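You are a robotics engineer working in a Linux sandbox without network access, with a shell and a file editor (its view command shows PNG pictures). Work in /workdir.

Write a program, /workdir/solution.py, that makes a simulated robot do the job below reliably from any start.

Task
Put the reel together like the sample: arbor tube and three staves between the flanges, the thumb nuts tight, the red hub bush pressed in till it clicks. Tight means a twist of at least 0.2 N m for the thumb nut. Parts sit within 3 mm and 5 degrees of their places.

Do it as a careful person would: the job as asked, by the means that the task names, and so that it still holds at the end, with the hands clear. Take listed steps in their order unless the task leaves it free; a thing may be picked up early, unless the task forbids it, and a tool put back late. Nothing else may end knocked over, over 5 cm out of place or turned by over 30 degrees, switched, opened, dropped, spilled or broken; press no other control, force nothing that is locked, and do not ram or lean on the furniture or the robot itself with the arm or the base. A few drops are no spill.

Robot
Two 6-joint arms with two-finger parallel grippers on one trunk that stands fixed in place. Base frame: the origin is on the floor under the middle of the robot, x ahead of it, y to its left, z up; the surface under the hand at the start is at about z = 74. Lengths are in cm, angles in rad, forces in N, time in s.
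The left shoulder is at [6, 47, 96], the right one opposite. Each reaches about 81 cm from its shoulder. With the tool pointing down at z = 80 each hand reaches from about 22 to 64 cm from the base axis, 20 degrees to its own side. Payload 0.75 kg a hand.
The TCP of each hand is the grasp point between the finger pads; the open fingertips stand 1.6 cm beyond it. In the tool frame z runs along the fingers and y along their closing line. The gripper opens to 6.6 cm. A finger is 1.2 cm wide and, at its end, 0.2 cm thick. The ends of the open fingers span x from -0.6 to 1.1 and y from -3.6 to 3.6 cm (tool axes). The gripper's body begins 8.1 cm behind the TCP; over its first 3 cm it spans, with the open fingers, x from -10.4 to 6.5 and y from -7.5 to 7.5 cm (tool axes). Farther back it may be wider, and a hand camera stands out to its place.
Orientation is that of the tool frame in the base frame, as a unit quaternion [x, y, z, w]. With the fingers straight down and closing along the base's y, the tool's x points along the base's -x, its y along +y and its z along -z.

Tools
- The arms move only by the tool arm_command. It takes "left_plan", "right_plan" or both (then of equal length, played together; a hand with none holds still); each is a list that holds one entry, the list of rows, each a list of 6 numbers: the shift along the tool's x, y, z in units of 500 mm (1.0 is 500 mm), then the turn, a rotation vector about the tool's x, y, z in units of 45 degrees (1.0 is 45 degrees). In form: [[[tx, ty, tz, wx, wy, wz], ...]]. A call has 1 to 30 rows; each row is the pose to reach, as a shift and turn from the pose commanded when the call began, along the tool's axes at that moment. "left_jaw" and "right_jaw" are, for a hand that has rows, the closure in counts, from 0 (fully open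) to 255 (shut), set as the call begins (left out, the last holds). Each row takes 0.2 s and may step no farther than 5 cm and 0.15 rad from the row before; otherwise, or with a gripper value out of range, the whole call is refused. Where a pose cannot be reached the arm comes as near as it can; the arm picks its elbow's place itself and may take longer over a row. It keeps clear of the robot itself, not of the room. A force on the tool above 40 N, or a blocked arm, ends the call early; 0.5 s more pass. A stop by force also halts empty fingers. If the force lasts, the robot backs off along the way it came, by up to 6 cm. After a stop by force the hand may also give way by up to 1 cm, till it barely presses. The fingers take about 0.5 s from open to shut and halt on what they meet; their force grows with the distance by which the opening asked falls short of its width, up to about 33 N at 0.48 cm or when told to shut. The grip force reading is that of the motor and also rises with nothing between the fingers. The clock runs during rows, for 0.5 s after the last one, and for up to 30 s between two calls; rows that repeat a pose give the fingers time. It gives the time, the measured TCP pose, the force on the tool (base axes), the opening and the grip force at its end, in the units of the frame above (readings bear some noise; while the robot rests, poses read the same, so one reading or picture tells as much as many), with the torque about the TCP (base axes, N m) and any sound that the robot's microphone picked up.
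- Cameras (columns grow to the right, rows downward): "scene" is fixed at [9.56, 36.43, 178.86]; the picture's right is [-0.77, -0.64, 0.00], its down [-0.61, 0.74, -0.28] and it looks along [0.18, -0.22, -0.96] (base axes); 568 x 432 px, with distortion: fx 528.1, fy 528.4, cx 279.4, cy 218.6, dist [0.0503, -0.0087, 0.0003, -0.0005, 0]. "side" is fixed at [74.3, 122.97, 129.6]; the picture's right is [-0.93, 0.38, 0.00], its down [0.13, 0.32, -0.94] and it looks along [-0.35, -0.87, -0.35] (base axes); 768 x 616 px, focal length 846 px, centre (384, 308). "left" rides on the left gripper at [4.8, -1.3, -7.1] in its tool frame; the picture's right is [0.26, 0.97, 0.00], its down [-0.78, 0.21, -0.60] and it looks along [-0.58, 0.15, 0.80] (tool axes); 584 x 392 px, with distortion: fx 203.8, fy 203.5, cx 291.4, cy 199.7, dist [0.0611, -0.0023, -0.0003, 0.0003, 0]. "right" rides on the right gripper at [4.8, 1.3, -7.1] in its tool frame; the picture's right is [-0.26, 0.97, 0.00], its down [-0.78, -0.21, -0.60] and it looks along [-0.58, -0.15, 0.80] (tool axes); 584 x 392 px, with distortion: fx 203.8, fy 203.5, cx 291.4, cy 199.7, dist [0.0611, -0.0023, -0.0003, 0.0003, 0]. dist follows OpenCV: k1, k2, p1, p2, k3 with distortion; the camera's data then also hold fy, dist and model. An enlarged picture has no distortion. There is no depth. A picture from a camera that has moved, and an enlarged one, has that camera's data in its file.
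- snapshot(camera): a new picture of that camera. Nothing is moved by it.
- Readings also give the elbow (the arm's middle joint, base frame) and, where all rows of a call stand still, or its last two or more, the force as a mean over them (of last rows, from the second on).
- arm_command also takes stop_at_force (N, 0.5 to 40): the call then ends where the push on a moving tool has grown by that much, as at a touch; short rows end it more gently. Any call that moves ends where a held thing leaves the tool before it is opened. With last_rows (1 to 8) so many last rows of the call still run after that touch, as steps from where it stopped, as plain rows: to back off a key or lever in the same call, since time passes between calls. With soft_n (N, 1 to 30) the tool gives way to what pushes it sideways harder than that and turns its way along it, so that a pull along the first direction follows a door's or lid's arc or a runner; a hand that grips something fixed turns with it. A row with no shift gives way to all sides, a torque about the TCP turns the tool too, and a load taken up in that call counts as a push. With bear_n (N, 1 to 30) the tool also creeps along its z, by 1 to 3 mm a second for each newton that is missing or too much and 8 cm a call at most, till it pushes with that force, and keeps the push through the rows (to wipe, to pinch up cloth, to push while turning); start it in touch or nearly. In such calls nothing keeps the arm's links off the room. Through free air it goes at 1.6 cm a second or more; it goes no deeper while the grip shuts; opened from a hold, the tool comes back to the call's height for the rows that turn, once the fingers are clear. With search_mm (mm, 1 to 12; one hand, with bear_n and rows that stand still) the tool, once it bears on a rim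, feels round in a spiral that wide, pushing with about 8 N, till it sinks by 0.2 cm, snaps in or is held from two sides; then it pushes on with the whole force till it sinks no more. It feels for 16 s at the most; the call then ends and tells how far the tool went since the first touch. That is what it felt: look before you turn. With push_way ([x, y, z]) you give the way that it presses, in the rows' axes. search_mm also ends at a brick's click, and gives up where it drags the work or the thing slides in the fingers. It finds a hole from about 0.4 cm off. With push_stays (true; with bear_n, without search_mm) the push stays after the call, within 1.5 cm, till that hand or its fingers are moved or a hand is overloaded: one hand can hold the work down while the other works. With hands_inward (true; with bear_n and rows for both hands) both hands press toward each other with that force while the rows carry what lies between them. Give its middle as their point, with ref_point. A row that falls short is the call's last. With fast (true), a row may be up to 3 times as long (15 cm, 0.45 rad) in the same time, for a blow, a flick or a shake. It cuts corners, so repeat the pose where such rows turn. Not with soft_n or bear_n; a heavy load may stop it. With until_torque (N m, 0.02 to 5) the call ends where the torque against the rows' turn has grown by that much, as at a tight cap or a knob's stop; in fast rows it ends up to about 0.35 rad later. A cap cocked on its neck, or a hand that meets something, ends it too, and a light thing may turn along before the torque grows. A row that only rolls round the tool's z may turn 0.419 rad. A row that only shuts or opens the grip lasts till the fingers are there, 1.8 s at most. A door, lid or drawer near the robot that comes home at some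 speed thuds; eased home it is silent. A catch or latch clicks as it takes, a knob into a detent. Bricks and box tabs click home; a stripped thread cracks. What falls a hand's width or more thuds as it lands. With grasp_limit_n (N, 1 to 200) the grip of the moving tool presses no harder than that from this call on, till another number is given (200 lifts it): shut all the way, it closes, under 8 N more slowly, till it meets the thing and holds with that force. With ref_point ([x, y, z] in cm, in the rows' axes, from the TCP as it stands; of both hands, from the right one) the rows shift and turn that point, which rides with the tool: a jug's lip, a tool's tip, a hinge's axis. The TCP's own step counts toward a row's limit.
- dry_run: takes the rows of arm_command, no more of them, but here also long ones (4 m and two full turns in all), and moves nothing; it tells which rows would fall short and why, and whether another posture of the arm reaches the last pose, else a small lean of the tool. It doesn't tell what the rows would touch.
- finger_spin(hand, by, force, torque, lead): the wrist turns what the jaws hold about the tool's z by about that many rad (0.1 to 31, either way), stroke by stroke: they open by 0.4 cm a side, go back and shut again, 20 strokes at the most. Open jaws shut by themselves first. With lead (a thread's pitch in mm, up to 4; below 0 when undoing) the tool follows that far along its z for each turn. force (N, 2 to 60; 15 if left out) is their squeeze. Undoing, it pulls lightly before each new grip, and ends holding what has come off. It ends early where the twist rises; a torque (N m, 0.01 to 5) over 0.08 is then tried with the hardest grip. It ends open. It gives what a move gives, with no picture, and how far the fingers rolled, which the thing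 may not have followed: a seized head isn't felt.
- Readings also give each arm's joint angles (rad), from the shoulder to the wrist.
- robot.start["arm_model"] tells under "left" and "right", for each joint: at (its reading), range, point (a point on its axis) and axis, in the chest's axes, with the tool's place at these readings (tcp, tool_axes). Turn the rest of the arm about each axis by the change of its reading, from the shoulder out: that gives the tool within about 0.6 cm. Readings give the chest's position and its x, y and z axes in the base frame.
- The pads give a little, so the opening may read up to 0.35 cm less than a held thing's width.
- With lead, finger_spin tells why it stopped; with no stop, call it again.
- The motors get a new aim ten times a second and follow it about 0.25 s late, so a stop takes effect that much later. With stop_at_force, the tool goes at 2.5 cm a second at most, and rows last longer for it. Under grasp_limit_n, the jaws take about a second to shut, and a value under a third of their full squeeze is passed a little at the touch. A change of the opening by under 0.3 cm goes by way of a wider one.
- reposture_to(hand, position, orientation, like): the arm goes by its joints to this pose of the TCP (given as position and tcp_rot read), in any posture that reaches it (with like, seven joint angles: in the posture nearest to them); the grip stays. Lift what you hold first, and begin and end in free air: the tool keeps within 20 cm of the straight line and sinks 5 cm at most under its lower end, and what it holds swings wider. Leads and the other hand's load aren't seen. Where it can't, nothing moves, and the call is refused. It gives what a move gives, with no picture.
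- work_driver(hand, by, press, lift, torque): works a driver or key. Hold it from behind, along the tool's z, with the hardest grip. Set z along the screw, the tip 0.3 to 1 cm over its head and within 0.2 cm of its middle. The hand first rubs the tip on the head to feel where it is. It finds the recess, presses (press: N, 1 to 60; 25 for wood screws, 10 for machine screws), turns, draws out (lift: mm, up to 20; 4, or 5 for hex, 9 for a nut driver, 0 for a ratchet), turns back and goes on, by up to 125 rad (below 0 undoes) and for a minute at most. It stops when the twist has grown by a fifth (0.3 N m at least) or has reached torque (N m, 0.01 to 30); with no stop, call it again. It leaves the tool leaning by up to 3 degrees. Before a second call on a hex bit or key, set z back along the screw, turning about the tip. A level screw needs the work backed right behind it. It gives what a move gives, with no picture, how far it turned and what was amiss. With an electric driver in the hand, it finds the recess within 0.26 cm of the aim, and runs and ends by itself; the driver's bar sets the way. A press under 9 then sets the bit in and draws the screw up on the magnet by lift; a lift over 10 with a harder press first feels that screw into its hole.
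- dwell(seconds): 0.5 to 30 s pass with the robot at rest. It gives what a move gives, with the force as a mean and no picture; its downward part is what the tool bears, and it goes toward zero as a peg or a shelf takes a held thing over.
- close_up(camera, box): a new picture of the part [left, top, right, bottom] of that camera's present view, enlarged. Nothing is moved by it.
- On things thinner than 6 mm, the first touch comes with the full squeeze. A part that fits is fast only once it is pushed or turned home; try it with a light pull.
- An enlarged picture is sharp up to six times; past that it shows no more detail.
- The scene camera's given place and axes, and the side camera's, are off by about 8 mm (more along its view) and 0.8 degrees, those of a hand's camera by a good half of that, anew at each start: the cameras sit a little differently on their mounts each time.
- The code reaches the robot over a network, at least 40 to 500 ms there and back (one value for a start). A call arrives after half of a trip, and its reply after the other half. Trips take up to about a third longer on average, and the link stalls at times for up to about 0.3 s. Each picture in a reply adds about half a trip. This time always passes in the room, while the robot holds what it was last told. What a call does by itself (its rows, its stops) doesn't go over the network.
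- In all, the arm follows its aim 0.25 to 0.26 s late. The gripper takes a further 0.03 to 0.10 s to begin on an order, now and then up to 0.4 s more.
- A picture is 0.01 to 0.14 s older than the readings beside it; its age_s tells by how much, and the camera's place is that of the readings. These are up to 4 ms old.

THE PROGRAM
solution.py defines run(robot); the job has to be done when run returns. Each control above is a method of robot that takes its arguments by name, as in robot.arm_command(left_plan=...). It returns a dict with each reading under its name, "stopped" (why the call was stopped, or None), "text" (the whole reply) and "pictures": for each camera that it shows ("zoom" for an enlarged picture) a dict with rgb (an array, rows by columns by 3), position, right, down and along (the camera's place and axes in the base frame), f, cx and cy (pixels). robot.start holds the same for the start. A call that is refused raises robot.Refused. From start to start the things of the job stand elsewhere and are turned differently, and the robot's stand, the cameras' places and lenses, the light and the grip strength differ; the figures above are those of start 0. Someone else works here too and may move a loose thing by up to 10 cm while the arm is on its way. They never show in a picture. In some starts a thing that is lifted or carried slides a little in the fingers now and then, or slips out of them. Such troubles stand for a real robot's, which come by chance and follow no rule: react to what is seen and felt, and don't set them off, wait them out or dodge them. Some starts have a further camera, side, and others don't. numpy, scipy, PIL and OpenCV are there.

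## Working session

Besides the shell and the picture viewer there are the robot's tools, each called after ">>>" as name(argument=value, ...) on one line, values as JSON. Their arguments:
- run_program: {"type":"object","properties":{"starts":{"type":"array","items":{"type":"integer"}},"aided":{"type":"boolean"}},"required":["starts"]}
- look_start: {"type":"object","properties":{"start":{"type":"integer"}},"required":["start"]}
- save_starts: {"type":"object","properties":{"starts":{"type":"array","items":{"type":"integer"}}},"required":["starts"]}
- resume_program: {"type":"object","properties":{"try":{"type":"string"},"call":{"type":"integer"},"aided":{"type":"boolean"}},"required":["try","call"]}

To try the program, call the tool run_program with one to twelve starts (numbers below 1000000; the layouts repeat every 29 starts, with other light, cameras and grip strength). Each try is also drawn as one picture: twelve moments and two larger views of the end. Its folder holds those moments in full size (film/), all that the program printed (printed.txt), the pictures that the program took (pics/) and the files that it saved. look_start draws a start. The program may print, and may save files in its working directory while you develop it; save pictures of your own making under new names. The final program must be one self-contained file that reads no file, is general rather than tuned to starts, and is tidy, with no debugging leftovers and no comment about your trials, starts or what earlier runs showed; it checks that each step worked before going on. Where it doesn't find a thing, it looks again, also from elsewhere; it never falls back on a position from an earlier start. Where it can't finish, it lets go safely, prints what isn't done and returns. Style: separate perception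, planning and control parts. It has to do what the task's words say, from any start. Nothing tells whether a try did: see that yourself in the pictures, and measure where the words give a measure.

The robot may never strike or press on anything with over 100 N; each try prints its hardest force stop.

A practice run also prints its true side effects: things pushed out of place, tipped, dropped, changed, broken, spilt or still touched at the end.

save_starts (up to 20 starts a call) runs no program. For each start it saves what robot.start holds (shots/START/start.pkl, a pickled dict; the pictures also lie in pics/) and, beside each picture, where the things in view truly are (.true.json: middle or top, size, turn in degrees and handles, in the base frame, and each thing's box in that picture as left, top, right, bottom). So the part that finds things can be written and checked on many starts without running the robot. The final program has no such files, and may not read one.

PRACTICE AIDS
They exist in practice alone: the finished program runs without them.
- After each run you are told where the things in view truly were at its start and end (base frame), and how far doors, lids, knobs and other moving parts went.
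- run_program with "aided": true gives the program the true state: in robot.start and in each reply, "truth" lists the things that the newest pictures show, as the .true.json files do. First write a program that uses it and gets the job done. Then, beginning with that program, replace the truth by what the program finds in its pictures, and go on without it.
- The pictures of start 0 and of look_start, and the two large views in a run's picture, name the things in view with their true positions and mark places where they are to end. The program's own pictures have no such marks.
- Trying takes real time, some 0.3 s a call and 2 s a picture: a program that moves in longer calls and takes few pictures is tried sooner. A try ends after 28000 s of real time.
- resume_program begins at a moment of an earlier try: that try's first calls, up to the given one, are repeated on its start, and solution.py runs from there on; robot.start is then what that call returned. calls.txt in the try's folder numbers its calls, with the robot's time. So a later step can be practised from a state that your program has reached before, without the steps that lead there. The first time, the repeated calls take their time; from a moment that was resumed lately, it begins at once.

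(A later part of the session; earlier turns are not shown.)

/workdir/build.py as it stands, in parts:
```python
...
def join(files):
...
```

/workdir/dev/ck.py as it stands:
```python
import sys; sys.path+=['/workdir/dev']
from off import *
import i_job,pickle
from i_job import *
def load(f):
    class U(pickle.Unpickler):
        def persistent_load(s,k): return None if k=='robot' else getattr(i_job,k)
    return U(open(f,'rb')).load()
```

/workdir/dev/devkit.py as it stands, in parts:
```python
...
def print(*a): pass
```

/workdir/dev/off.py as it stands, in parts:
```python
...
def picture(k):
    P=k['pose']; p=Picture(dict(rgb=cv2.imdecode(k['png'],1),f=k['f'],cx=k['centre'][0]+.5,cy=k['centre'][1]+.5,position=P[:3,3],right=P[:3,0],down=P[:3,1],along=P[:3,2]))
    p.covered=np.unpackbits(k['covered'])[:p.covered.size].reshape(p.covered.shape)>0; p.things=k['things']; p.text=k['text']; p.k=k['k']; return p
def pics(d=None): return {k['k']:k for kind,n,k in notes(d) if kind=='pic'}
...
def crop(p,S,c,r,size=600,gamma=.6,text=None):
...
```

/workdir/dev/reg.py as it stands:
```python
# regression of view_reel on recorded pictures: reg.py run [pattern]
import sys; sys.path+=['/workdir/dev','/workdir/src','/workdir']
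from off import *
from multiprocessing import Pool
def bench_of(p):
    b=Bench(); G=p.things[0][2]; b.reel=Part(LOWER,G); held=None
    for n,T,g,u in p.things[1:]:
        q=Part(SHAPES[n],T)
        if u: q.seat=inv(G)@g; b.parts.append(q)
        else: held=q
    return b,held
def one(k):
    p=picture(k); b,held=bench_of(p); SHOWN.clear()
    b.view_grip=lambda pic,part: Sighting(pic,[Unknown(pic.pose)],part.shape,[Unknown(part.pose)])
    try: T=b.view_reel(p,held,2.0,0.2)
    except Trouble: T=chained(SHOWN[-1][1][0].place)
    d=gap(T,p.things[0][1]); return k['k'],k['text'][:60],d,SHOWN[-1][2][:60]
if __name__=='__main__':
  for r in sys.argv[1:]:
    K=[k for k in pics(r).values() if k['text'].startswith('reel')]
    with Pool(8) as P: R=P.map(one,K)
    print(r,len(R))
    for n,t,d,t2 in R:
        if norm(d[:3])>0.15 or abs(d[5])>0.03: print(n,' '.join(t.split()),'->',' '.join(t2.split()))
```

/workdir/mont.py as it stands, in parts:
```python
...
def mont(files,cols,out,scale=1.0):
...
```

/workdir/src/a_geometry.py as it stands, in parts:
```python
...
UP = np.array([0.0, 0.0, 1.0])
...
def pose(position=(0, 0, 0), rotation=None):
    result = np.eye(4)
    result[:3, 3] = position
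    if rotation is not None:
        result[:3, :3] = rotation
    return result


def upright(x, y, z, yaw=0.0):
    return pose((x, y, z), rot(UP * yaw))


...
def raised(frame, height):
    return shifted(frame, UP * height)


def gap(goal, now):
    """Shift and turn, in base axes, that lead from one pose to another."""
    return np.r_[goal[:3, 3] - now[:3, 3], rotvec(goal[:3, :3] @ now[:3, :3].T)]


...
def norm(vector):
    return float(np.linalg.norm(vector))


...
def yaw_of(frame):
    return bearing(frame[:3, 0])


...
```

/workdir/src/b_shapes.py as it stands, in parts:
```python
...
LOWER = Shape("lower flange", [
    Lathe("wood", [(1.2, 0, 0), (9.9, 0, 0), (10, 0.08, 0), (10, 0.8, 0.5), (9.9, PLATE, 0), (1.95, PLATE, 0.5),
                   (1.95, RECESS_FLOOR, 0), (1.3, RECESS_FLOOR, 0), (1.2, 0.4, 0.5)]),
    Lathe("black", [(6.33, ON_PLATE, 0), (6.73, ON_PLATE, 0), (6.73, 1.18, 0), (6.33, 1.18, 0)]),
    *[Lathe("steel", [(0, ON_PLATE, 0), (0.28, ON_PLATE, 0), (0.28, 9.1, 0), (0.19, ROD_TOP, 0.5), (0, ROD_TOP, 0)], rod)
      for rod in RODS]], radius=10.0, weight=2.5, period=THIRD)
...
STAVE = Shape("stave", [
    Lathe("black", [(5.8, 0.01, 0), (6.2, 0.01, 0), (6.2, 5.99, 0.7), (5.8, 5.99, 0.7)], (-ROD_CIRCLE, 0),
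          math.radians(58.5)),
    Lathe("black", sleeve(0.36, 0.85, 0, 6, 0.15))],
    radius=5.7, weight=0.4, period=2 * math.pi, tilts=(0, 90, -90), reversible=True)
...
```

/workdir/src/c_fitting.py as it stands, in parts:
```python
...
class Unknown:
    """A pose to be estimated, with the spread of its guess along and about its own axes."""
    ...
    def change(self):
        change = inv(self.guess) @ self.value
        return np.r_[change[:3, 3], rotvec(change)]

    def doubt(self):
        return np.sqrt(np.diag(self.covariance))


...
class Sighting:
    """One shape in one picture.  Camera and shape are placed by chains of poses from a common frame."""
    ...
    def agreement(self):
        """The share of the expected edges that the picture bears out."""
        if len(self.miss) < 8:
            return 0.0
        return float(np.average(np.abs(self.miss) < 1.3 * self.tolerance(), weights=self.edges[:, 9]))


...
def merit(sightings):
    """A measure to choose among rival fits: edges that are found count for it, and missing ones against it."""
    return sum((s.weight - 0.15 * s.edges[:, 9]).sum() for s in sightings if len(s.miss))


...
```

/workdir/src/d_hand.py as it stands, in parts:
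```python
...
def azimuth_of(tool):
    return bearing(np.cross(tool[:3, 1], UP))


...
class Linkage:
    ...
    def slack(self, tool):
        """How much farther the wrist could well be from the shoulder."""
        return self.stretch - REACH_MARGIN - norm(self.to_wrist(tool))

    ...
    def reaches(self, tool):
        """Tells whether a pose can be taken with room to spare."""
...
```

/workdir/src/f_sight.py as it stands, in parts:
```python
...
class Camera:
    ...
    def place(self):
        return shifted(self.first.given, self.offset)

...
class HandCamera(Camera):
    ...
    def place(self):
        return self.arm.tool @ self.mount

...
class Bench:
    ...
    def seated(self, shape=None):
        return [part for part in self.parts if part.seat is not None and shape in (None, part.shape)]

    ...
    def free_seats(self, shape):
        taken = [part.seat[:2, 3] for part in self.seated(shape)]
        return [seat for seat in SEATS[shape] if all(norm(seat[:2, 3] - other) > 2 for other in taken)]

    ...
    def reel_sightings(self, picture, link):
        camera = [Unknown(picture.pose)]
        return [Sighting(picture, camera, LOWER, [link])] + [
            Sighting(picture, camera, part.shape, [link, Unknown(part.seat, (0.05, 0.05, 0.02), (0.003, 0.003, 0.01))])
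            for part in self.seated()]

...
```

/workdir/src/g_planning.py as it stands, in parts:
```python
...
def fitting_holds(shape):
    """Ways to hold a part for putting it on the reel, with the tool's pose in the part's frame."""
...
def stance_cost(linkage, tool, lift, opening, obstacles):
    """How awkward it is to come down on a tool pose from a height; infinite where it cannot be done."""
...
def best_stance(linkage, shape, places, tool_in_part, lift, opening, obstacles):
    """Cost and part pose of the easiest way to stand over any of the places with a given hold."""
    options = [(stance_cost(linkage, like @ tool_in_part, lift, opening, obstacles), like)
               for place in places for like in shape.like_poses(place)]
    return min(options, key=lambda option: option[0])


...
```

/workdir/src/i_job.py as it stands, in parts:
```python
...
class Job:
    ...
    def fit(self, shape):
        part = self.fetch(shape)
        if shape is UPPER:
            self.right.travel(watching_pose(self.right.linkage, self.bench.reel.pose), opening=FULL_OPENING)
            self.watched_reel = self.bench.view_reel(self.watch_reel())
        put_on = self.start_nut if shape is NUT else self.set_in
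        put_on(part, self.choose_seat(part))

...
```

```bash
cd /workdir; ./L runs/030_start14 | sed -n '/^\[255\]/,/^\[414\]/p' | grep -vE " (reel|grip) |find" | cut -c1-120; ./L runs/030_start14 | sed -n '/^\[618\]/,/^\[640\]/p' | cut -c1-200
```

```text
[255] CHECKPOINT 6 False
[257] v82 refresh stave 0.81 [ 0.04 -0.11 -0.15 -0. -0. -0.01]
[260] v83 refresh stave 0.79 [ 0.06 0.04 0.03 -0. -0. 0.01]
[266] grasp miss [0.02 0. 0.03]
[267] width 1.96 2.05 32.5
[275] v85 refresh stave 0.79 [-0.07 -0.19 -0.14 -0. -0. -0.01]
[277] v86 refresh stave 0.90 [-0. -0.01 -0.03 -0. 0. -0. ]
[280] v87 refresh stave 0.84 [-0.01 -0.01 0.02 -0. 0. -0. ]
[284] grasp miss [-0.07 -0.01 -0.11]
[285] width 1.97 2.05 32.7
[298] over [-0.09 -0.08 -0.42]
[299] down [-0.15 -0.19 0.09] [0.9, 2.7, 6.9]
[300] seen stave [-0.11 0.11 -0.02] [-0.006 0.003 0.01 ]
[308] over [ 0.03 -0.02 -0.11]
[309] down [-0.05 -0.11 0.09] [0.1, 0.7, 5.3]
[310] seen stave [-0.16 0.14 -0.02] [ 0.007 -0.003 0.006]
[313] over [ 0.04 -0.01 -0.43]
[314] down [-0.1 -0.08 0.08] [0.4, 1.8, 6.2]
[315] seen stave [-0.07 0.11 -0.01] [ 0.001 -0.003 0.004]
[323] over [ 0.07 0.07 -0.54]
[324] down [-0.02 -0.01 0.06] [0.9, 0.1, 6.0]
[325] seen stave [-0.13 0.06 -0.01] [ 0. 0.002 -0.004]
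[333] over [ 0.01 0.07 -0.28]
[334] down [-0.11 -0.14 0.07] [-4.3, -5.4, 1.7]
[335] seen stave [-0.15 0.14 -0.02] [ 0.002 -0.003 0. ]
[340] over [-0.03 0.03 -0.36]
[341] down [-0.04 -0.09 0.07] [-3.5, -4.3, 5.0]
[342] seen stave [-0.02 0.07 -0.01] [ 0.003 -0.001 0.001]
[347] over [ 0.02 0.01 -0.4 ]
[348] down [-0.04 -0.11 0.06] [-0.7, -0.7, 4.8]
[349] seen stave [-0.21 0.17 -0.01] [-0.009 0.008 0.013]
[352] over [ 0.01 -0.03 -0.33]
[353] down [ 0.01 -0.21 0.07] [-2.4, -2.5, 2.4]
[354] seen stave [-0.24 0.09 -0.02] [ 0.01 -0.005 0.008]
[357] over [ 0.04 -0.02 -0.33]
[358] down [-0.04 -0.12 0.05] [-4.1, -4.2, 1.5]
[359] seen stave [-0.09 0.12 -0.25] [-0.035 0.047 -0.044]
[367] over [-0.03 -0.19 -0.47]
[368] down [-0.08 -0.14 0.34] [-1.5, -2.5, 2.7]
[369] seen stave [-0.32 0.25 -0.25] [ 0.008 -0.002 0.011]
[370] TROUBLE the stave does not go in
[371] CHECKPOINT 6 True
[388] STOCK [('ange', 35.8, -7.0, 75.0, 0.0), ('ange', 47.6, 40.7, 74.4, 0.0), ('bush', 35.1, 22.0, 75.2, 0.0), ('tave',
[390] v133 refresh stave 0.90 [-0.01 -0.04 -0.19 -0. 0. -0.01]
[393] v134 refresh stave 0.86 [-0. 0.02 0.03 -0. -0. 0. ]
[393] grasp miss [ 0.07 -0.03 -0.03]
[394] width 1.96 2.05 32.7
[403] over [ 0.04 -0.02 -0.31]
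[404] down [-0.08 0.03 1.17] [4.2, 5.3, -1.4]
[405] seen stave [-0.04 0.04 -1.16] [-0.004 -0.004 -0.008]
[409] home [-0.15 0.01 -0.13] [-1.7, -3.7, 2.4]
[413] v144 seat stave 0.83 [ 0.03 0.12 0.061 -0.004 -0.015 0.021]
[414] CHECKPOINT 5 False
[618] v196 reel 0.80 [ 0.21 0.057 -0.025 -0.006 0.011 0.001] [0.29, 0.53, 0.0, 0.0, 0.95, 0.0, 0.55, 0.82]
[618] v197 seat thumb nut 0.85 [-0.087 0.04 -0.07 -0.001 -0.004 -0. ]
[618] v198 seat thumb nut 0.80 [-0.216 -0.056 -0.241 0. -0.006 0. ]
[618] v199 seat thumb nut 0.38 [-0.066 0.025 -0.009 -0.001 0.003 -0. ]
[619] CHECKPOINT 4 False
[622] v200 refresh thumb nut 0.00 [0. 0. 0. 0. 0. 0.]
[622] TROUBLE the thumb nut is not where it was
[623] CHECKPOINT 4 True
[624] sync right True [ 0.06 0.01 -0.06 0. 0. -0. ]
[631] v201 reel 0.86 [ 0.353 -0.099 0.933 -0.006 0.005 0.011] [0.9, 0.42, 0.0, 0.0, 0.9, 0.0, 0.83, 0.85]
[632] v202 reel 0.86 [ 0.111 -0.151 0.789 -0.008 0.007 0.001] [0.97, 0.5, 0.0, 0.0, 0.83, 0.0, 0.88, 0.88]
[633] v203 reel 0.87 [ 0.138 -0.136 0.795 -0.007 0.006 0.002] [0.95, 0.5, 0.0, 0.0, 0.86, 0.0, 0.89, 0.9]
[633] v204 seat thumb nut 0.88 [-0.146 0.011 -0.038 0.005 -0.005 0. ]
[633] v205 seat thumb nut 0.88 [-0.086 -0.137 -0.091 0.006 -0.004 0. ]
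[633] v206 seat thumb nut 0.87 [-0.037 -0.279 -0.137 0.008 -0.005 0. ]
[634] v207 reel 0.87 [ 0.13 -0.135 0.79 -0.008 0.007 -0.002] [0.96, 0.47, 0.0, 0.0, 0.86, 0.0, 0.89, 0.91]
[634] v208 seat thumb nut 0.93 [-0.061 0.031 -0.022 0. 0.01 0. ]
[634] v209 seat thumb nut 0.89 [-0.079 -0.14 -0.075 0.001 0.012 0. ]
[634] v210 seat thumb nut 0.91 [-0.092 -0.307 -0.127 -0.001 0.01 -0. ]
[635] find hub bush [35. 22. 75.] 0.92 0.0
[636] find thumb nut [ 46. -23. 75.] 0.83 1.19
[636] STOCK [('ange', 35.5, -7.3, 75.0, 0.0), (' nut', 32.8, -11.4, 83.6, 0.0), (' nut', 33.4, -2.9, 84.4, 0.03), ('bush', 35.1, 22.0, 75.2, 0.0), (' nut', 46.0, -22.7, 7
[639] v211 refresh thumb nut 0.00 [0. 0. 0. 0. 0. 0.]
[639] TROUBLE the thumb nut is not where it was
[640] CHECKPOINT 4 True
```

```bash
cd /workdir; ./L runs/030_start14 | grep -E " off |fix|rms" | cut -c1-110 | tail -15; ./L runs/030_start14 | sed -n '/^\[285\]/,/^\[315\]/p' | cut -c1-120; ./V runs/030_start14 89 91 97 200
```

```text
[33] v8 fix 0.88 0.0042 [ 1.19 -0.44 -0.36 -0.04 0. -0.08]
[33] rms [0. 0. 0. 0. 0. 0.]
[35] v9 fix 0.88 0.0046 [ 0.3 -0.24 0.09 0.01 -0.01 -0. ]
[35] rms [0.5 0.5 0.2 0.3 0.1 0.1]
[37] v10 fix 0.93 0.0105 [ 0.41 0.06 -0.03 -0. -0. -0. ]
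[37] rms [0.8 0.9 0.5 0.4 1.2 0.4]
[39] v11 fix 0.92 0.0055 [-0.16 0.01 -0.1 -0. 0. -0. ]
[39] rms [1. 0.9 0.4 0.3 1. 0.5]
[41] v12 fix 0.90 0.0038 [-0.07 0.1 -0.03 -0. 0. -0. ]
[41] rms [0.9 1. 0.6 0.6 1. 0.6]
[43] v13 fix 0.87 0.0051 [ 0.14 0.07 -0.04 -0. -0. 0. ]
[43] rms [0.8 1. 0.8 0.9 1. 0.7]
[45] v14 fix 0.89 0.0046 [ 0.06 -0.04 -0.11 -0. -0. 0. ]
[45] rms [0.8 0.9 1. 0.8 0.9 0.7]
[45] right 7 off [ 22. 4. 3. -80. -31. -8.] base [-0.56 -0.02 0.21] mount [ 0.344 -0.163 -0.847 -0.001 0. 0.00
[285] width 1.97 2.05 32.7
[289] v88 grip 0.88 [-0.058 -0.038 -0.065 -0.01 -0.006 -0.006]
[289] v89 reel 0.56 [ 0.152 0.076 -0.029 0.002 -0.002 -0.099] [0.7, 0.78, 0.24, 0.75]
[292] v90 grip 0.88 [-0.002 0.003 0.002 0.001 -0. -0.001]
[292] v91 reel 0.60 [ 0.01 0.013 -0.019 0.003 -0.003 -0.004] [0.74, 0.88, 0.27, 0.71]
[298] over [-0.09 -0.08 -0.42]
[299] down [-0.15 -0.19 0.09] [0.9, 2.7, 6.9]
[300] v92 grip 0.87 [-0.011 0.002 -0.007 -0.006 -0.02 -0. ]
[300] v93 reel 0.67 [ 0.037 0.006 -0.033 0.002 -0.002 -0.008] [0.77, 0.93, 0.31, 0.72]
[300] seen stave [-0.11 0.11 -0.02] [-0.006 0.003 0.01 ]
[302] v94 grip 0.85 [-0. -0.002 -0.001 -0. -0. -0. ]
[302] v95 reel 0.61 [-0.035 0.012 0.044 0.002 -0.002 -0.001] [0.73, 0.89, 0.26, 0.65]
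[308] over [ 0.03 -0.02 -0.11]
[309] down [-0.05 -0.11 0.09] [0.1, 0.7, 5.3]
[310] v96 grip 0.87 [-0.002 0.003 -0.001 0.001 -0.002 -0.001]
[310] v97 reel 0.63 [ 0.015 0.017 -0.023 0.003 -0.003 -0.005] [0.78, 0.9, 0.26, 0.61]
[310] seen stave [-0.16 0.14 -0.02] [ 0.007 -0.003 0.006]
[312] v98 grip 0.85 [-0.001 -0.002 -0.002 0. -0.001 0. ]
[312] v99 reel 0.59 [ 0.005 -0.014 0.007 0.003 -0.002 0. ] [0.73, 0.84, 0.26, 0.58]
[313] over [ 0.04 -0.01 -0.43]
[314] down [-0.1 -0.08 0.08] [0.4, 1.8, 6.2]
[315] v100 grip 0.85 [-0.001 0.002 -0.001 -0. -0.004 -0.001]
```

View /workdir/view/a.png

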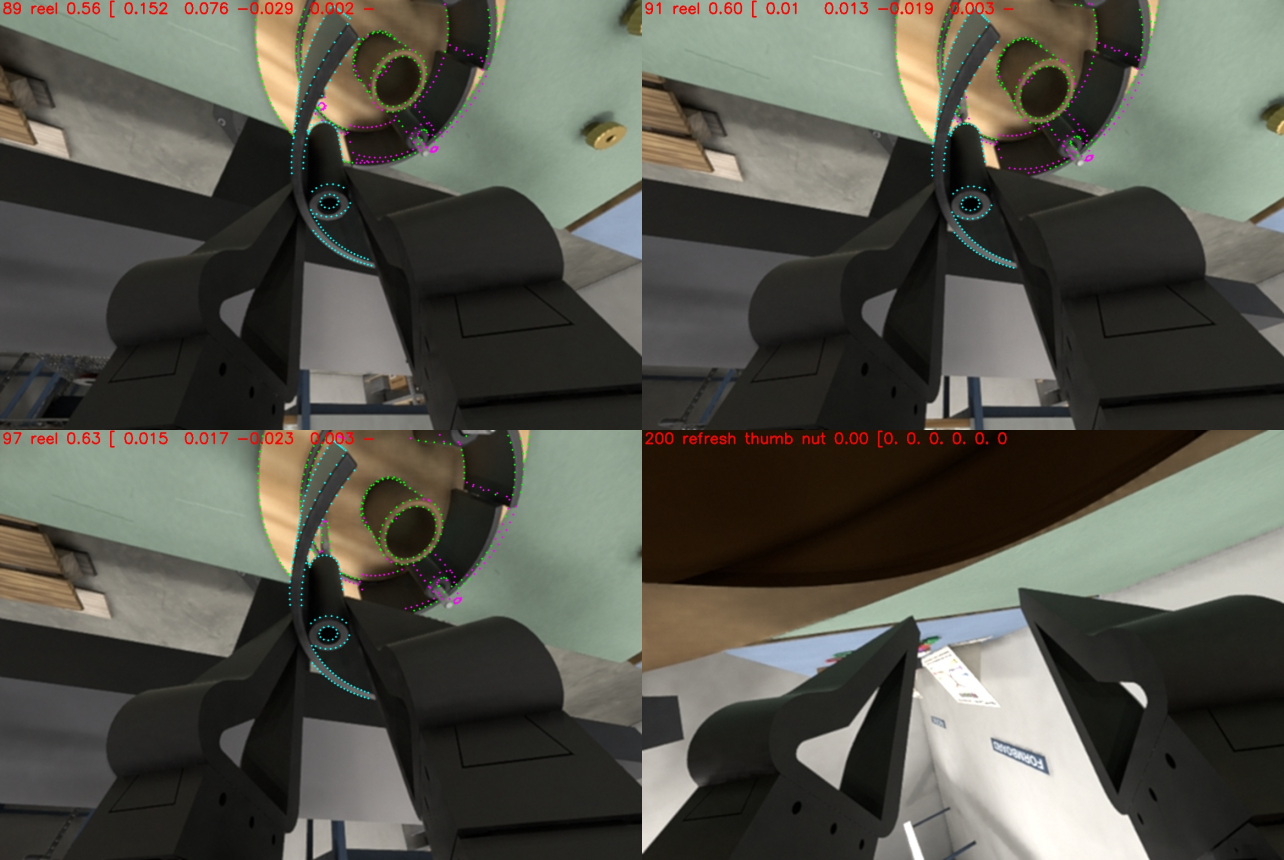

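```bash
cd /workdir; ./L runs/030_start14 | sed -n '/^\[215\]/,/^\[255\]/p' | grep -v grip | cut -c1-120; cat > /tmp/t.py <<'E'
import sys; sys.path+=['/workdir/dev','/workdir/src','/workdir']
from reg import *
P=pics('030_start14'); p=picture(P[89]); b,held=bench_of(p); ims=[]
for dy in np.arange(-0.15,0.16,0.03):
    link=Unknown(b.reel.pose@upright(0,0,0,dy),(2,2,.25),(.005,.005,.12)); S=b.reel_sightings(p,link)+[Sighting(p,[Unknown(p.pose)],held.shape,[Unknown(held.pose)],used=False)]
    fit(S,(6,3)); print(round(dy,2),gap(link.value,b.reel.pose).round(3),round(merit(S),1),[(len(s.miss),round(s.agreement(),2)) for s in S])
    if abs(dy)<0.01 or abs(dy+.09)<.01: ims.append(crop(p,S,b.reel.centre+3*UP,11,650,text=str(round(dy,2))))
mont(ims,2,'view/a.png',1)
E
python /tmp/t.py
```

```text
[215] v60 reel 0.90 [ 0.047 0.006 -0.022 -0. 0.002 0.004] [0.96, 0.95, 0.85]
[215] v61 seat stave 0.93 [ 0.001 0.061 -0.124 -0.002 0.001 -0.012]
[216] CHECKPOINT 7 False
[218] v62 refresh stave 0.78 [-0.03 -0.11 -0.15 -0. -0. -0. ]
[221] v63 refresh stave 0.84 [-0.01 0.03 0.03 -0. 0. -0. ]
[223] grasp miss [-0.02 -0.04 0.15]
[224] width 1.96 2.05 33.2
[227] v65 reel 0.71 [-0.04 -0.144 0.096 -0. 0.003 -0.018] [0.5, 0.99, 0.79]
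[230] v67 reel 0.76 [ 0.004 -0.006 -0.026 -0.001 0.002 -0.006] [0.75, 0.93, 0.76]
[233] over [-0. -0.04 -0.36]
[234] down [ 0.01 -0.01 0.05] [-1.7, -0.2, 4.9]
[235] v69 reel 0.80 [-0.004 0.018 -0.006 -0. 0.003 0.002] [0.75, 0.99, 0.8]
[235] seen stave [-0.07 -0.01 0. ] [ 0.007 -0. 0.008]
[237] v71 reel 0.77 [-0.021 -0.004 0.019 -0.001 0.003 -0.002] [0.73, 0.92, 0.81]
[238] over [-0.01 0.04 -0.48]
[239] down [-0.24 -0.07 0.07] [-1.1, -4.1, 5.2]
[240] v73 reel 0.80 [-0.009 0.005 -0.013 -0. 0.003 -0. ] [0.76, 1.0, 0.8]
[240] seen stave [ 0.15 0.07 -0.01] [0.007 0.001 0.017]
[242] v75 reel 0.73 [ 0. 0.019 0.029 -0.001 0.003 -0.003] [0.71, 0.94, 0.73]
[244] over [ 0.02 -0.04 -0.35]
[245] down [ 0.22 -0.01 0.82] [0.0, 0.8, -2.3]
[246] v77 reel 0.78 [-0.003 -0.141 -0.023 -0.001 0.004 0.006] [0.7, 0.98, 0.73]
[246] seen stave [-0.29 0.16 -0.73] [ 0.003 -0. -0.009]
[248] v79 reel 0.87 [-0.062 -0.232 0.035 -0.001 0.002 0.039] [0.9, 0.93, 0.87]
[250] home [ 0.17 -0.34 0.17] [-0.5, 4.1, 1.2]
[254] v80 reel 0.71 [-0.086 0.004 0.021 0.003 0. 0.239] [0.5, 0.98, 0.72, 0.69]
[254] v81 seat stave 0.81 [ 0.056 -0.198 -0.019 -0.013 0.001 0.034]
[255] CHECKPOINT 6 False
-0.15 [ 0.139  0.091 -0.021  0.002 -0.001 -0.191] 43.0 [(121, 0.72), (76, 0.8), (109, 0.36), (32, 0.97), (0, 0.0)]
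-0.12 [ 0.137  0.091 -0.012  0.002 -0.001 -0.187] 40.6 [(123, 0.7), (76, 0.76), (109, 0.35), (31, 0.96), (0, 0.0)]
-0.09 [ 0.133  0.088 -0.017  0.002 -0.001 -0.099] 39.2 [(132, 0.71), (77, 0.79), (109, 0.25), (26, 0.79), (0, 0.0)]
-0.06 [ 0.13   0.087 -0.008  0.002 -0.001 -0.098] 37.6 [(131, 0.7), (77, 0.78), (109, 0.24), (26, 0.79), (0, 0.0)]
-0.03 [ 0.126  0.091 -0.004  0.001 -0.001  0.013] 39.7 [(135, 0.71), (77, 0.77), (106, 0.27), (22, 0.95), (0, 0.0)]
0.0 [ 0.131  0.09  -0.014  0.002 -0.001  0.018] 39.4 [(131, 0.67), (76, 0.81), (106, 0.27), (21, 0.9), (0, 0.0)]
0.03 [ 0.133  0.09  -0.013  0.002 -0.001  0.02 ] 39.1 [(133, 0.66), (76, 0.83), (106, 0.29), (21, 0.84), (0, 0.0)]
0.06 [ 0.131  0.089 -0.012  0.002 -0.001  0.021] 38.2 [(133, 0.66), (76, 0.84), (105, 0.28), (21, 0.74), (0, 0.0)]
0.09 [ 0.133  0.09  -0.012  0.002 -0.     0.021] 36.8 [(136, 0.67), (76, 0.8), (105, 0.28), (20, 0.73), (0, 0.0)]
0.12 [ 0.146  0.096 -0.03   0.002 -0.001  0.142] 40.7 [(128, 0.7), (77, 0.78), (106, 0.33), (16, 0.59), (0, 0.0)]
0.15 [ 0.145  0.095 -0.029  0.002 -0.001  0.143] 40.9 [(129, 0.7), (77, 0.78), (106, 0.33), (16, 0.59), (0, 0.0)]
```

View /workdir/view/a.png

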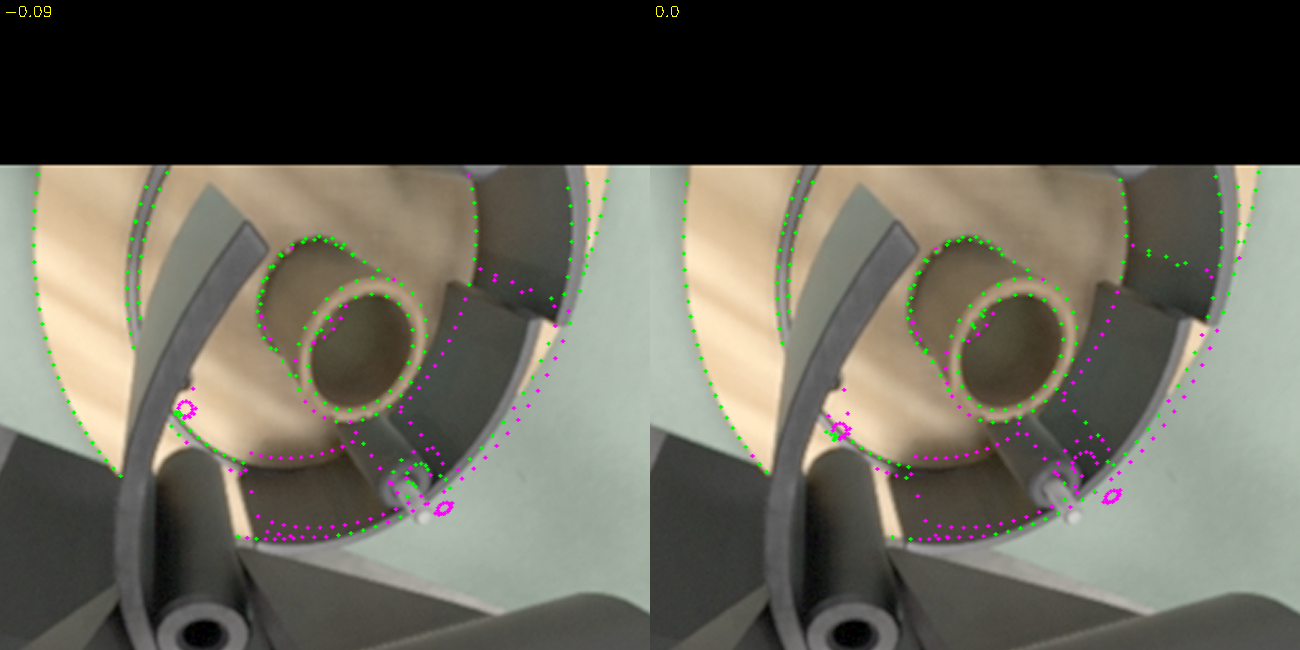

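```bash
cd /workdir; ./L runs/030_start14 | grep -E "^\[(22[7-9]|2[34][0-9])\].* grip" | cut -c1-100; ./V runs/030_start14 77 79 80 144; for d in runs/030*; do echo $d; ./L $d | grep -B7 "seat stave" | grep -E "home|seat stave" | sed 's/^[^ ]* //; s/v[0-9]* seat stave//' | paste - - | cut -c1-130 | head -4; done
```

```text
[227] v64 grip 0.58 [ 0.405 -0.094 -0.308 -0.014 0.064 -0.008]
[230] v66 grip 0.68 [ 0.192 0.011 -0.068 0.02 -0.067 0.006]
[235] v68 grip 0.64 [-0.015 -0.002 0.011 0.002 0.009 -0.008]
[237] v70 grip 0.64 [ 0.002 -0.001 -0.009 -0.001 0.001 0. ]
[240] v72 grip 0.69 [-0.032 0.003 0.027 -0.003 0.014 -0.013]
[242] v74 grip 0.64 [ 0.012 -0.004 -0.002 0.001 0.001 0.003]
[246] v76 grip 0.71 [ 0.04 0.008 -0.052 0.004 -0.001 0.005]
[248] v78 grip 0.53 [0.406 0.019 0.376 0.011 0.393 0.023]
runs/030_start10
home [-0.02 -0.04 -0.02] [-1.5, -1.4, 1.9]	 0.85 [-0.067 -0.056 0.013 0.006 0.003 0. ]
home [-0.1 -0.09 -0.01] [0.1, 0.8, 1.2]	 0.87 [-0.105 0.032 0.107 -0.016 -0.006 0.016]
home [-0.02 -0.09 0.03] [-0.8, -0.5, 0.3]	 0.74 [-0.067 0.096 -0.004 0.007 0.005 0.03 ]
runs/030_start11
home [-0.09 -0.29 -0.15] [1.5, 3.9, 6.2]	 0.92 [-0.078 0.053 -0.057 0. 0.001 -0.022]
home [-0.07 -0.14 0.01] [-1.0, -1.2, 0.7]	 0.91 [ 0.002 -0.083 -0.077 0. -0. 0.005]
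home [-0.08 -0.06 0.03] [-0.8, -0.4, 1.4]	 0.82 [-0.07 -0.047 0.157 0.013 -0.003 0.019]
runs/030_start14
home [-0.1 -0.03 0.14] [1.7, 1.8, 4.6]	 0.93 [ 0.001 0.061 -0.124 -0.002 0.001 -0.012]
home [ 0.17 -0.34 0.17] [-0.5, 4.1, 1.2]	 0.81 [ 0.056 -0.198 -0.019 -0.013 0.001 0.034]
home [-0.15 0.01 -0.13] [-1.7, -3.7, 2.4]	 0.83 [ 0.03 0.12 0.061 -0.004 -0.015 0.021]
runs/030_start15
home [-0.14 -0.21 -0.12] [1.5, 1.0, 2.6]	 0.92 [-0.051 0.018 -0.051 0. 0.002 -0.024]
home [ 0. -0.03 0.06] [-1.2, -1.3, 0.9]	 0.89 [ 0.046 -0.064 0.025 -0.013 -0.018 -0.011]
home [-0.03 -0.05 -0. ] [-0.9, -2.7, -0.7]	 0.87 [-0.111 0.082 0.239 -0.027 -0.003 0.052]
runs/030_start18
home [-0.06 -0.13 -0.04] [2.4, 3.0, 1.8]	 0.94 [-0.066 -0.032 -0.001 -0.005 -0.001 -0.009]
home [-0.08 0.09 0.15] [0.5, -1.1, 0.5]	 0.82 [-0.063 -0.077 0.059 0.007 0.004 -0.019]
home [-0.05 -0.05 0.04] [-0.6, -1.5, 1.8]	 0.89 [-0.069 -0.031 0.024 -0.001 0.008 -0.021]
runs/030_start19
home [-0.12 -0.17 -0.34] [-2.9, -2.0, 5.1]	 0.65 [ 0.228 0.119 0.332 0.014 0.036 -0.031]
home [ 0.09 -0.09 -0. ] [-2.1, -1.9, -1.2]	 0.90 [-0.105 -0.038 0.011 -0.007 -0.004 0.01 ]
runs/030_start20
home [-0.12 -0.14 -0.21] [-1.4, -2.0, 2.2]	 0.97 [-0.094 -0.032 -0.05 0.001 0.003 -0.019]
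home [-0.22 -0.02 -0.08] [-1.1, -2.8, 0.1]	 0.87 [ 0.012 -0.066 0.074 0.007 -0.004 -0.005]
home [-0.15 -0.07 0.15] [-0.4, 0.9, -0.3]	 0.87 [-0.011 -0.027 0.097 -0. 0.001 -0.006]
runs/030_start21
home [-0.02 -0.02 0.02] [-1.1, -1.2, -0.4]	 0.88 [-0.087 -0.043 0.03 0.002 -0.003 0.002]
home [-0.12 -0.07 0.03] [-0.5, -0.5, 2.6]	 0.89 [-0.046 0.063 -0.079 0.017 0.013 0.006]
home [-0.09 0.02 -0.21] [-4.9, -5.8, 0.0]	 0.88 [ 0.024 -0.039 0.056 -0.004 -0. -0.004]
runs/030_start22
home [ 0.03 -0.12 -0.05] [-0.2, -0.8, 0.2]	 0.92 [-0.015 0.066 0.009 -0.006 -0.001 -0.003]
home [-0.03 -0.01 -0.01] [-1.7, -1.9, 1.3]	 0.86 [-0.039 0.08 0.179 -0.002 -0.02 0.054]
home [ 0.02 -0.11 0.01] [-2.6, -3.2, 2.6]	 0.79 [ 0.003 -0.012 0.186 -0.009 -0.003 0.023]
runs/030_start7
home [-0.07 -0.23 0.01] [-2.0, -1.4, 0.5]	 0.84 [-0.09 0.067 -0.149 0.002 -0.005 -0.006]
home [-0.05 -0.03 0.01] [-1.0, -1.9, 0.4]	 0.85 [-0.115 -0.029 -0.055 0.011 0.004 0.011]
home [-0.12 -0.07 0.08] [-1.9, -1.3, 0.1]	 0.75 [-0.015 -0.14 -0.062 -0.009 0.008 -0.012]
```

View /workdir/view/a.png

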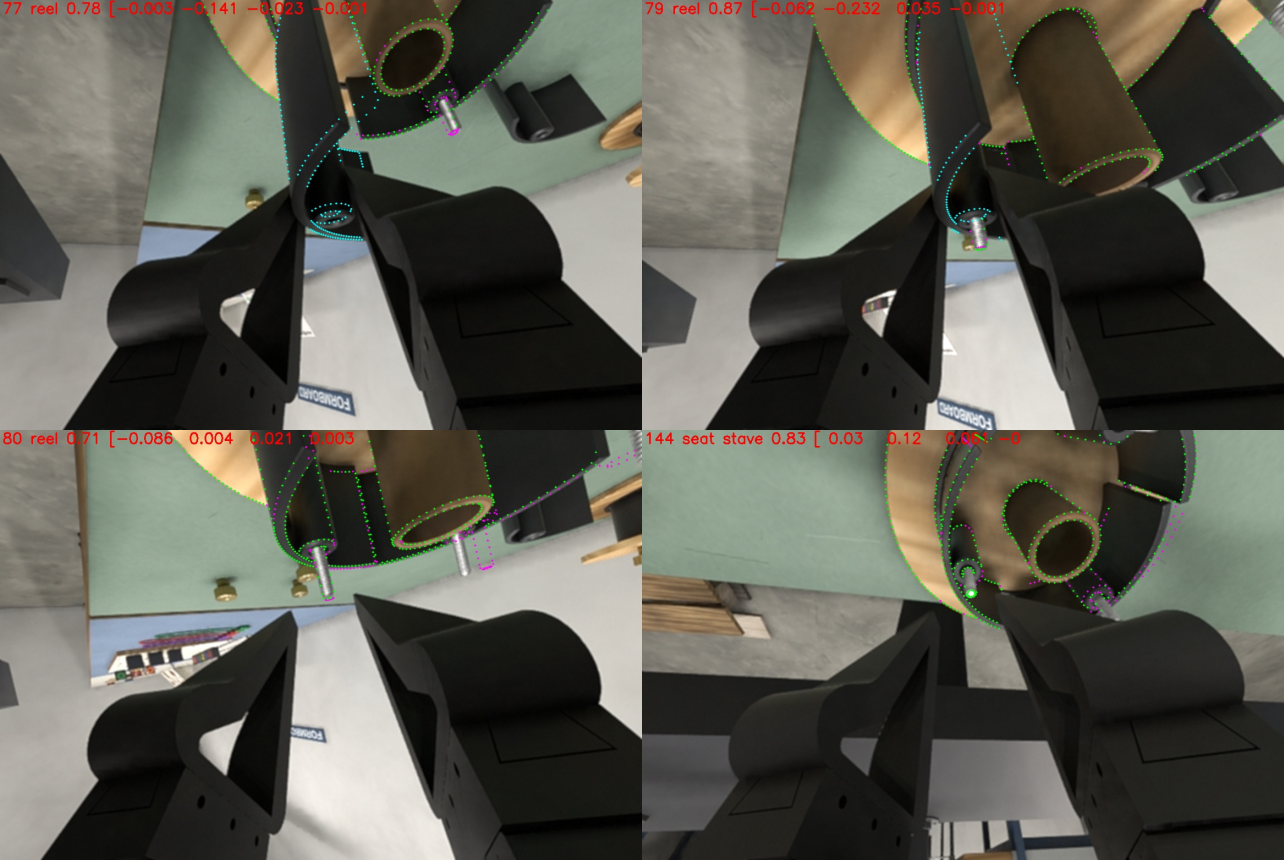

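```bash
cd /workdir; cat > /tmp/t.py <<'E'
import sys; sys.path+=['/workdir/dev','/workdir/src','/workdir']
from reg import *
def job(d):
    P=pics(d.split('/')[-1]); K=[k for k in P.values() if k['text'].startswith('reel') and 250<k['f']<1000 and [t[0] for t in k['things']].count('stave')==3 and len(k['things'])==5]
    if not K: return ''
    p=picture(K[-1]); b,held=bench_of(p); reel=Unknown(p.things[0][1],.3,.01); cam=[Unknown(p.pose)]
    S=[Sighting(p,cam,LOWER,[reel])]+[Sighting(p,cam,q.shape,[reel,Unknown(q.seat@pose(q.shape.middle),(.05,.05,.3),(.015,.015,.1)),Unknown(pose(-q.shape.middle))]) for q in b.parts]
    fit(S,(10,6,4,3))
    return d[-11:]+' %d '%p.k+' | '.join('%.2f z%+.2f t%.3f y%+.3f'%(s.agreement(),s.place[1].change()[2],norm(s.place[1].change()[3:5]),s.place[1].change()[5]) for s in S[1:])+' sd %.2f %.3f'%tuple(S[2].place[1].doubt()[[2,5]])
with Pool(2) as Q:
    for r in Q.map(job,sorted(glob.glob('runs/02[78]*')+glob.glob('runs/030*'))):
        if r: print(r)
E
OMP_NUM_THREADS=1 python /tmp/t.py
```

```text
/027_start4 76 0.96 z-0.03 t0.002 y+0.000 | 0.86 z-0.03 t0.005 y-0.024 | 0.85 z-0.02 t0.004 y+0.015 | 0.87 z+0.09 t0.011 y+0.008 sd 0.04 0.007
/027_start5 50 0.96 z-0.01 t0.003 y+0.000 | 0.90 z+0.07 t0.015 y-0.021 | 0.84 z-0.08 t0.004 y-0.012 | 0.93 z+0.01 t0.006 y+0.007 sd 0.06 0.011
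028_start10 50 0.99 z-0.06 t0.002 y+0.001 | 0.88 z-0.06 t0.002 y+0.013 | 0.88 z+0.05 t0.009 y-0.005 | 0.88 z+0.11 t0.009 y+0.022 sd 0.04 0.020
028_start11 47 0.95 z-0.03 t0.004 y+0.003 | 0.87 z-0.01 t0.007 y-0.020 | 0.92 z+0.15 t0.020 y-0.012 | 0.88 z-0.05 t0.003 y-0.001 sd 0.04 0.007
028_start12 46 0.93 z-0.03 t0.003 y-0.000 | 0.90 z+0.00 t0.002 y+0.016 | 0.90 z+0.12 t0.019 y+0.001 | 0.86 z-0.02 t0.004 y-0.026 sd 0.04 0.008
028_start13 50 0.98 z-0.05 t0.003 y-0.000 | 0.89 z+0.08 t0.006 y+0.024 | 0.56 z-0.09 t0.004 y-0.000 | 0.80 z+0.04 t0.006 y-0.034 sd 0.06 0.009
028_start15 56 0.95 z-0.04 t0.006 y-0.000 | 0.86 z-0.02 t0.007 y-0.009 | 0.89 z+0.01 t0.004 y+0.004 | 0.91 z+0.11 t0.017 y-0.003 sd 0.04 0.007
028_start16 57 1.00 z-0.02 t0.004 y+0.000 | 0.82 z-0.03 t0.008 y-0.010 | 0.89 z+0.11 t0.019 y-0.004 | 0.92 z-0.03 t0.004 y+0.025 sd 0.04 0.007
028_start17 47 0.96 z-0.08 t0.002 y-0.000 | 0.92 z+0.15 t0.022 y+0.001 | 0.83 z+0.00 t0.003 y+0.011 | 0.85 z-0.06 t0.004 y-0.019 sd 0.06 0.007
/028_start7 59 0.89 z-0.02 t0.009 y-0.090 | 0.73 z-0.10 t0.010 y-0.019 | 0.85 z+0.10 t0.026 y+0.003 | 0.69 z-0.14 t0.010 y+0.037 sd 0.04 0.007
/028_start8 58 0.98 z+0.01 t0.010 y+0.077 | 0.86 z-0.02 t0.004 y+0.005 | 0.85 z-0.02 t0.011 y-0.011 | 0.90 z+0.02 t0.018 y-0.026 sd 0.04 0.007
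/028_start9 54 0.96 z-0.02 t0.001 y-0.000 | 0.70 z-0.06 t0.008 y-0.026 | 0.72 z+0.02 t0.010 y+0.010 | 0.78 z+0.05 t0.013 y+0.070 sd 0.04 0.008
030_start10 70 0.98 z-0.04 t0.003 y+0.001 | 0.90 z-0.06 t0.003 y+0.002 | 0.93 z+0.09 t0.008 y-0.018 | 0.90 z+0.10 t0.003 y+0.025 sd 0.04 0.018
030_start11 67 0.96 z-0.03 t0.004 y+0.002 | 0.88 z-0.04 t0.003 y-0.036 | 0.88 z+0.07 t0.015 y-0.012 | 0.87 z-0.02 t0.005 y+0.021 sd 0.04 0.008
030_start14 147 0.95 z-0.08 t0.002 y-0.003 | 0.36 z-0.02 t0.005 y-0.036 | 0.66 z-0.02 t0.010 y-0.006 | 0.81 z-0.05 t0.005 y-0.006 sd 0.07 0.015
030_start15 78 0.97 z-0.05 t0.006 y-0.002 | 0.86 z-0.02 t0.008 y+0.003 | 0.92 z-0.05 t0.003 y+0.019 | 0.81 z-0.02 t0.006 y-0.029 sd 0.06 0.010
030_start18 70 0.98 z-0.04 t0.004 y+0.002 | 0.93 z+0.08 t0.013 y-0.026 | 0.89 z-0.04 t0.003 y-0.014 | 0.93 z-0.04 t0.004 y-0.002 sd 0.05 0.008
030_start20 74 0.98 z-0.00 t0.005 y-0.071 | 0.89 z-0.02 t0.012 y-0.019 | 0.88 z+0.00 t0.007 y+0.004 | 0.85 z+0.12 t0.012 y-0.038 sd 0.05 0.006
030_start21 76 0.90 z-0.07 t0.007 y-0.085 | 0.86 z-0.04 t0.005 y-0.010 | 0.84 z+0.12 t0.019 y-0.007 | 0.91 z-0.01 t0.004 y+0.000 sd 0.04 0.007
030_start22 78 0.96 z-0.03 t0.005 y+0.010 | 0.89 z+0.07 t0.013 y-0.001 | 0.88 z+0.01 t0.001 y-0.013 | 0.94 z+0.01 t0.001 y+0.014 sd 0.06 0.009
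/030_start7 81 0.92 z-0.02 t0.008 y-0.087 | 0.84 z+0.10 t0.017 y+0.014 | 0.73 z-0.11 t0.011 y-0.026 | 0.69 z-0.11 t0.010 y+0.029 sd 0.05 0.008
```

```bash
cd /workdir; ./L runs/030_start19 | sed -n '/^\[2[0-4][0-9]\] home/,/^\[360\]/p' | grep -vE " (reel|grip) |grasp" | cut -c1-330 | head -50; ./L runs/030_start21 | sed -n '/^\[17[01]\] CHECK/,/^\[230\]/p' | grep -E "STOCK|TROU" | sed "s/('[ nabt][nu].e\?.\?', [^)]*), //g" | cut -c1-200
```

```text
[213] home [-0.12 -0.17 -0.34] [-2.9, -2.0, 5.1]
[217] v62 seat stave 0.65 [ 0.228 0.119 0.332 0.014 0.036 -0.031]
[218] CHECKPOINT 7 False
[220] v63 refresh stave 0.91 [ 0.15 -0.12 -0.05 -0. 0. 0. ]
[223] v64 refresh stave 0.89 [-0.02 0.04 0.04 -0. 0. -0. ]
[228] width 1.96 2.05 33.2
[239] over [ 0.01 -0.03 -0.38]
[240] down [0.06 0.02 1. ] [2.4, 3.4, -1.2]
[241] seen stave [-0.05 -0.02 -1.05] [ 0.006 0.015 -0.002]
[245] home [ 0.09 -0.09 -0. ] [-2.1, -1.9, -1.2]
[249] v74 seat stave 0.90 [-0.105 -0.038 0.011 -0.007 -0.004 0.01 ]
[250] CHECKPOINT 6 False
[252] v75 refresh stave 0.87 [ 0.14 -0.03 -0.06 -0. 0. -0. ]
[255] v76 refresh stave 0.87 [ 0. 0.04 0.04 -0. 0. -0. ]
[259] width 1.98 2.05 33.1
[267] v78 refresh stave 0.85 [ 0.02 -0.03 -0.04 -0. 0. -0.01]
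[269] v79 refresh stave 0.91 [ 0.01 -0.02 0. -0. -0. -0. ]
[272] v80 refresh stave 0.91 [ 0. 0.04 0.03 -0. -0. -0. ]
[275] width 1.95 2.05 32.6
[283] v82 refresh stave 0.89 [-0.1 -0.01 0.01 -0. -0. -0. ]
[285] v83 refresh stave 0.90 [-0.01 -0.03 -0.04 -0. -0. -0.01]
[288] v84 refresh stave 0.88 [-0.01 0.03 0.01 -0. -0. -0. ]
[292] width 1.97 2.05 33.5
[300] v86 refresh stave 0.89 [ 0.21 -0.09 0.01 -0. 0. 0. ]
[302] v87 refresh stave 0.91 [ 0.01 -0.01 -0.05 -0. -0. -0.01]
[305] v88 refresh stave 0.92 [-0. 0.02 0.02 -0. -0. -0. ]
[307] width 1.92 2.05 32.8
[315] v90 refresh stave 0.87 [ 0.05 0.02 0. -0. 0. 0. ]
[317] v91 refresh stave 0.89 [-0.02 0.02 -0.03 -0. -0. -0. ]
[320] v92 refresh stave 0.92 [ 0.03 0. 0.02 -0. 0. -0. ]
[322] width 1.99 2.05 32.8
[330] v94 refresh stave 0.89 [-0.05 0.03 0.01 -0. -0. -0. ]
[330] TROUBLE there is no way to take the stave to the reel
[331] CHECKPOINT 6 True
[339] find upper flange [59. 38. 75.] 0.93 0.0
[340] find hub bush [41. 26. 75.] 0.9 0.0
[341] find stave [ 54. -29. 77.] 0.94 0.0
[342] find thumb nut [ 39. -32. 75.] 0.85 0.0
[343] find thumb nut [ 42. -47. 75.] 0.89 0.0
[344] find thumb nut [ 38. -25. 75.] 0.85 0.0
[344] STOCK [('ange', 40.3, -10.1, 74.0, 0.0), ('ange', 59.0, 37.3, 74.5, 0.0), ('bush', 42.2, 26.0, 75.2, 0.0), ('tave', 54.7, -29.1, 77.0, 0.0), (' nut', 41.6, -46.8, 7
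[346] v97 refresh stave 0.91 [ 0.13 -0.09 -0.02 -0. -0. -0. ]
[349] v98 refresh stave 0.91 [-0. 0.03 0.01 -0. 0. -0. ]
[352] width 1.99 2.05 33.4
[360] v100 refresh stave 0.88 [ 0.08 -0.05 -0.02 -0. 0. 0.01]
[171] TROUBLE the stave cannot be reached
[189] STOCK [('tave', 101.2, 8.9, 76.0, 1.73), (' nut', 43.3, -34.6, 75
[189] TROUBLE the stave cannot be reached
[204] STOCK [('tave', 101.2, 9.2, 76.0, 1.71), (' nut', 43.3, -34.6, 75
[204] TROUBLE the stave cannot be reached
[219] STOCK [('tave', 51.8, -31.3, 77.0, 0.0), (' nut', 43.3, -34.6, 75
```

```bash
cd /workdir; ./L runs/030_start21 | grep -E "find stave" | head -32 | paste - - - -| cut -c1-200; cat > /tmp/t.py <<'E'
import sys; sys.path+=['/workdir/dev','/workdir/src','/workdir']
from ck import *
job=load('runs/030_start19/ck_331.pkl'); b=job.bench; L=job.right.linkage
seat=b.free_seats(STAVE)[0]; loose=[p for p in b.parts if p.loose]
for h in fitting_holds(STAVE):
    T=b.reel.pose@seat@h.tool
    print(round(azimuth_of(T),2),round(-math.asin(T[2,0]),2),round(L.slack(raised(T,10)),1),L.reaches(T),round(stance_cost(L,T,10,3,loose),1), round(best_stance(L,STAVE,[[p for p in loose if p.shape is STAVE][0].pose],h.tool,4,4.2,[])[0],1))
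print([np.round(p.seat[:3,3],1) for p in b.seated()],seat[:3,3],yaw_of(b.reel.pose))
E
python /tmp/t.py; ls runs/030_start21/pics | sed -n 22,34p | tr '\n' ' '
```

```text
[56] find stave [ 54. -45. 77.] 0.86 0.0	[57] find stave [ 51. -31. 77.] 0.67 0.0	[58] find stave [ 61. -23. 77.] 0.81 0.0	[59] find stave [94. -2. 77.] 0.44 1.57
[60] find stave [98. 26. 77.] 0.35 1.72	[61] find stave [99. 6. 77.] 0.74 1.73	[183] find stave [ 51. -31. 77.] 0.69 0.0	[184] find stave [95. -2. 77.] 0.47 1.57
[185] find stave [98. 23. 77.] 0.35 1.72	[186] find stave [99. 6. 77.] 0.75 1.73	[196] find stave [ 51. -31. 77.] 0.68 0.0	[197] find stave [94. -2. 77.] 0.5 1.57
[198] find stave [98. 26. 77.] 0.35 1.72	[199] find stave [98. 17. 77.] 0.51 1.72	[200] find stave [98. 36. 77.] 0.65 1.72	[201] find stave [99. 6. 77.] 0.74 1.71
[211] find stave [ 51. -31. 77.] 0.7 0.0	[212] find stave [95. -2. 77.] 0.44 1.57	[213] find stave [98. 24. 77.] 0.35 1.73	[214] find stave [98. 33. 77.] 0.51 1.72
[215] find stave [98. 15. 77.] 0.57 1.72	[216] find stave [91. 2. 77.] 0.14 1.57		
0.93 -0.0 6.7 True 0.0 inf
0.93 0.14 9.6 True 0.4 inf
0.93 0.28 12.5 True 0.8 inf
0.93 0.42 15.5 True 1.3 inf
0.93 0.56 18.4 False inf inf
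0.93 -0.17 3.2 True 1.0 inf
-2.21 -0.0 7.3 False inf 0.0
-2.21 0.14 4.5 False inf 0.4
-2.21 0.28 1.8 False inf 0.8
-2.21 0.42 -0.7 False inf 1.3
-2.21 0.56 -3.0 False inf inf
-2.21 -0.17 10.9 False inf 1.1
[array([0. , 0. , 0.5]), array([5. , 0. , 0.9]), array([-2.5, -4.3,  0.9])] [-2.5   4.33  0.9 ] 0.40615691417861544
021_zoom.png 027_zoom.json 027_zoom.png 029_zoom.json 029_zoom.png 032_zoom.json 032_zoom.png 034_zoom.json 034_zoom.png 040_zoom.json 040_zoom.png 042_zoom.json 042_zoom.png 
```

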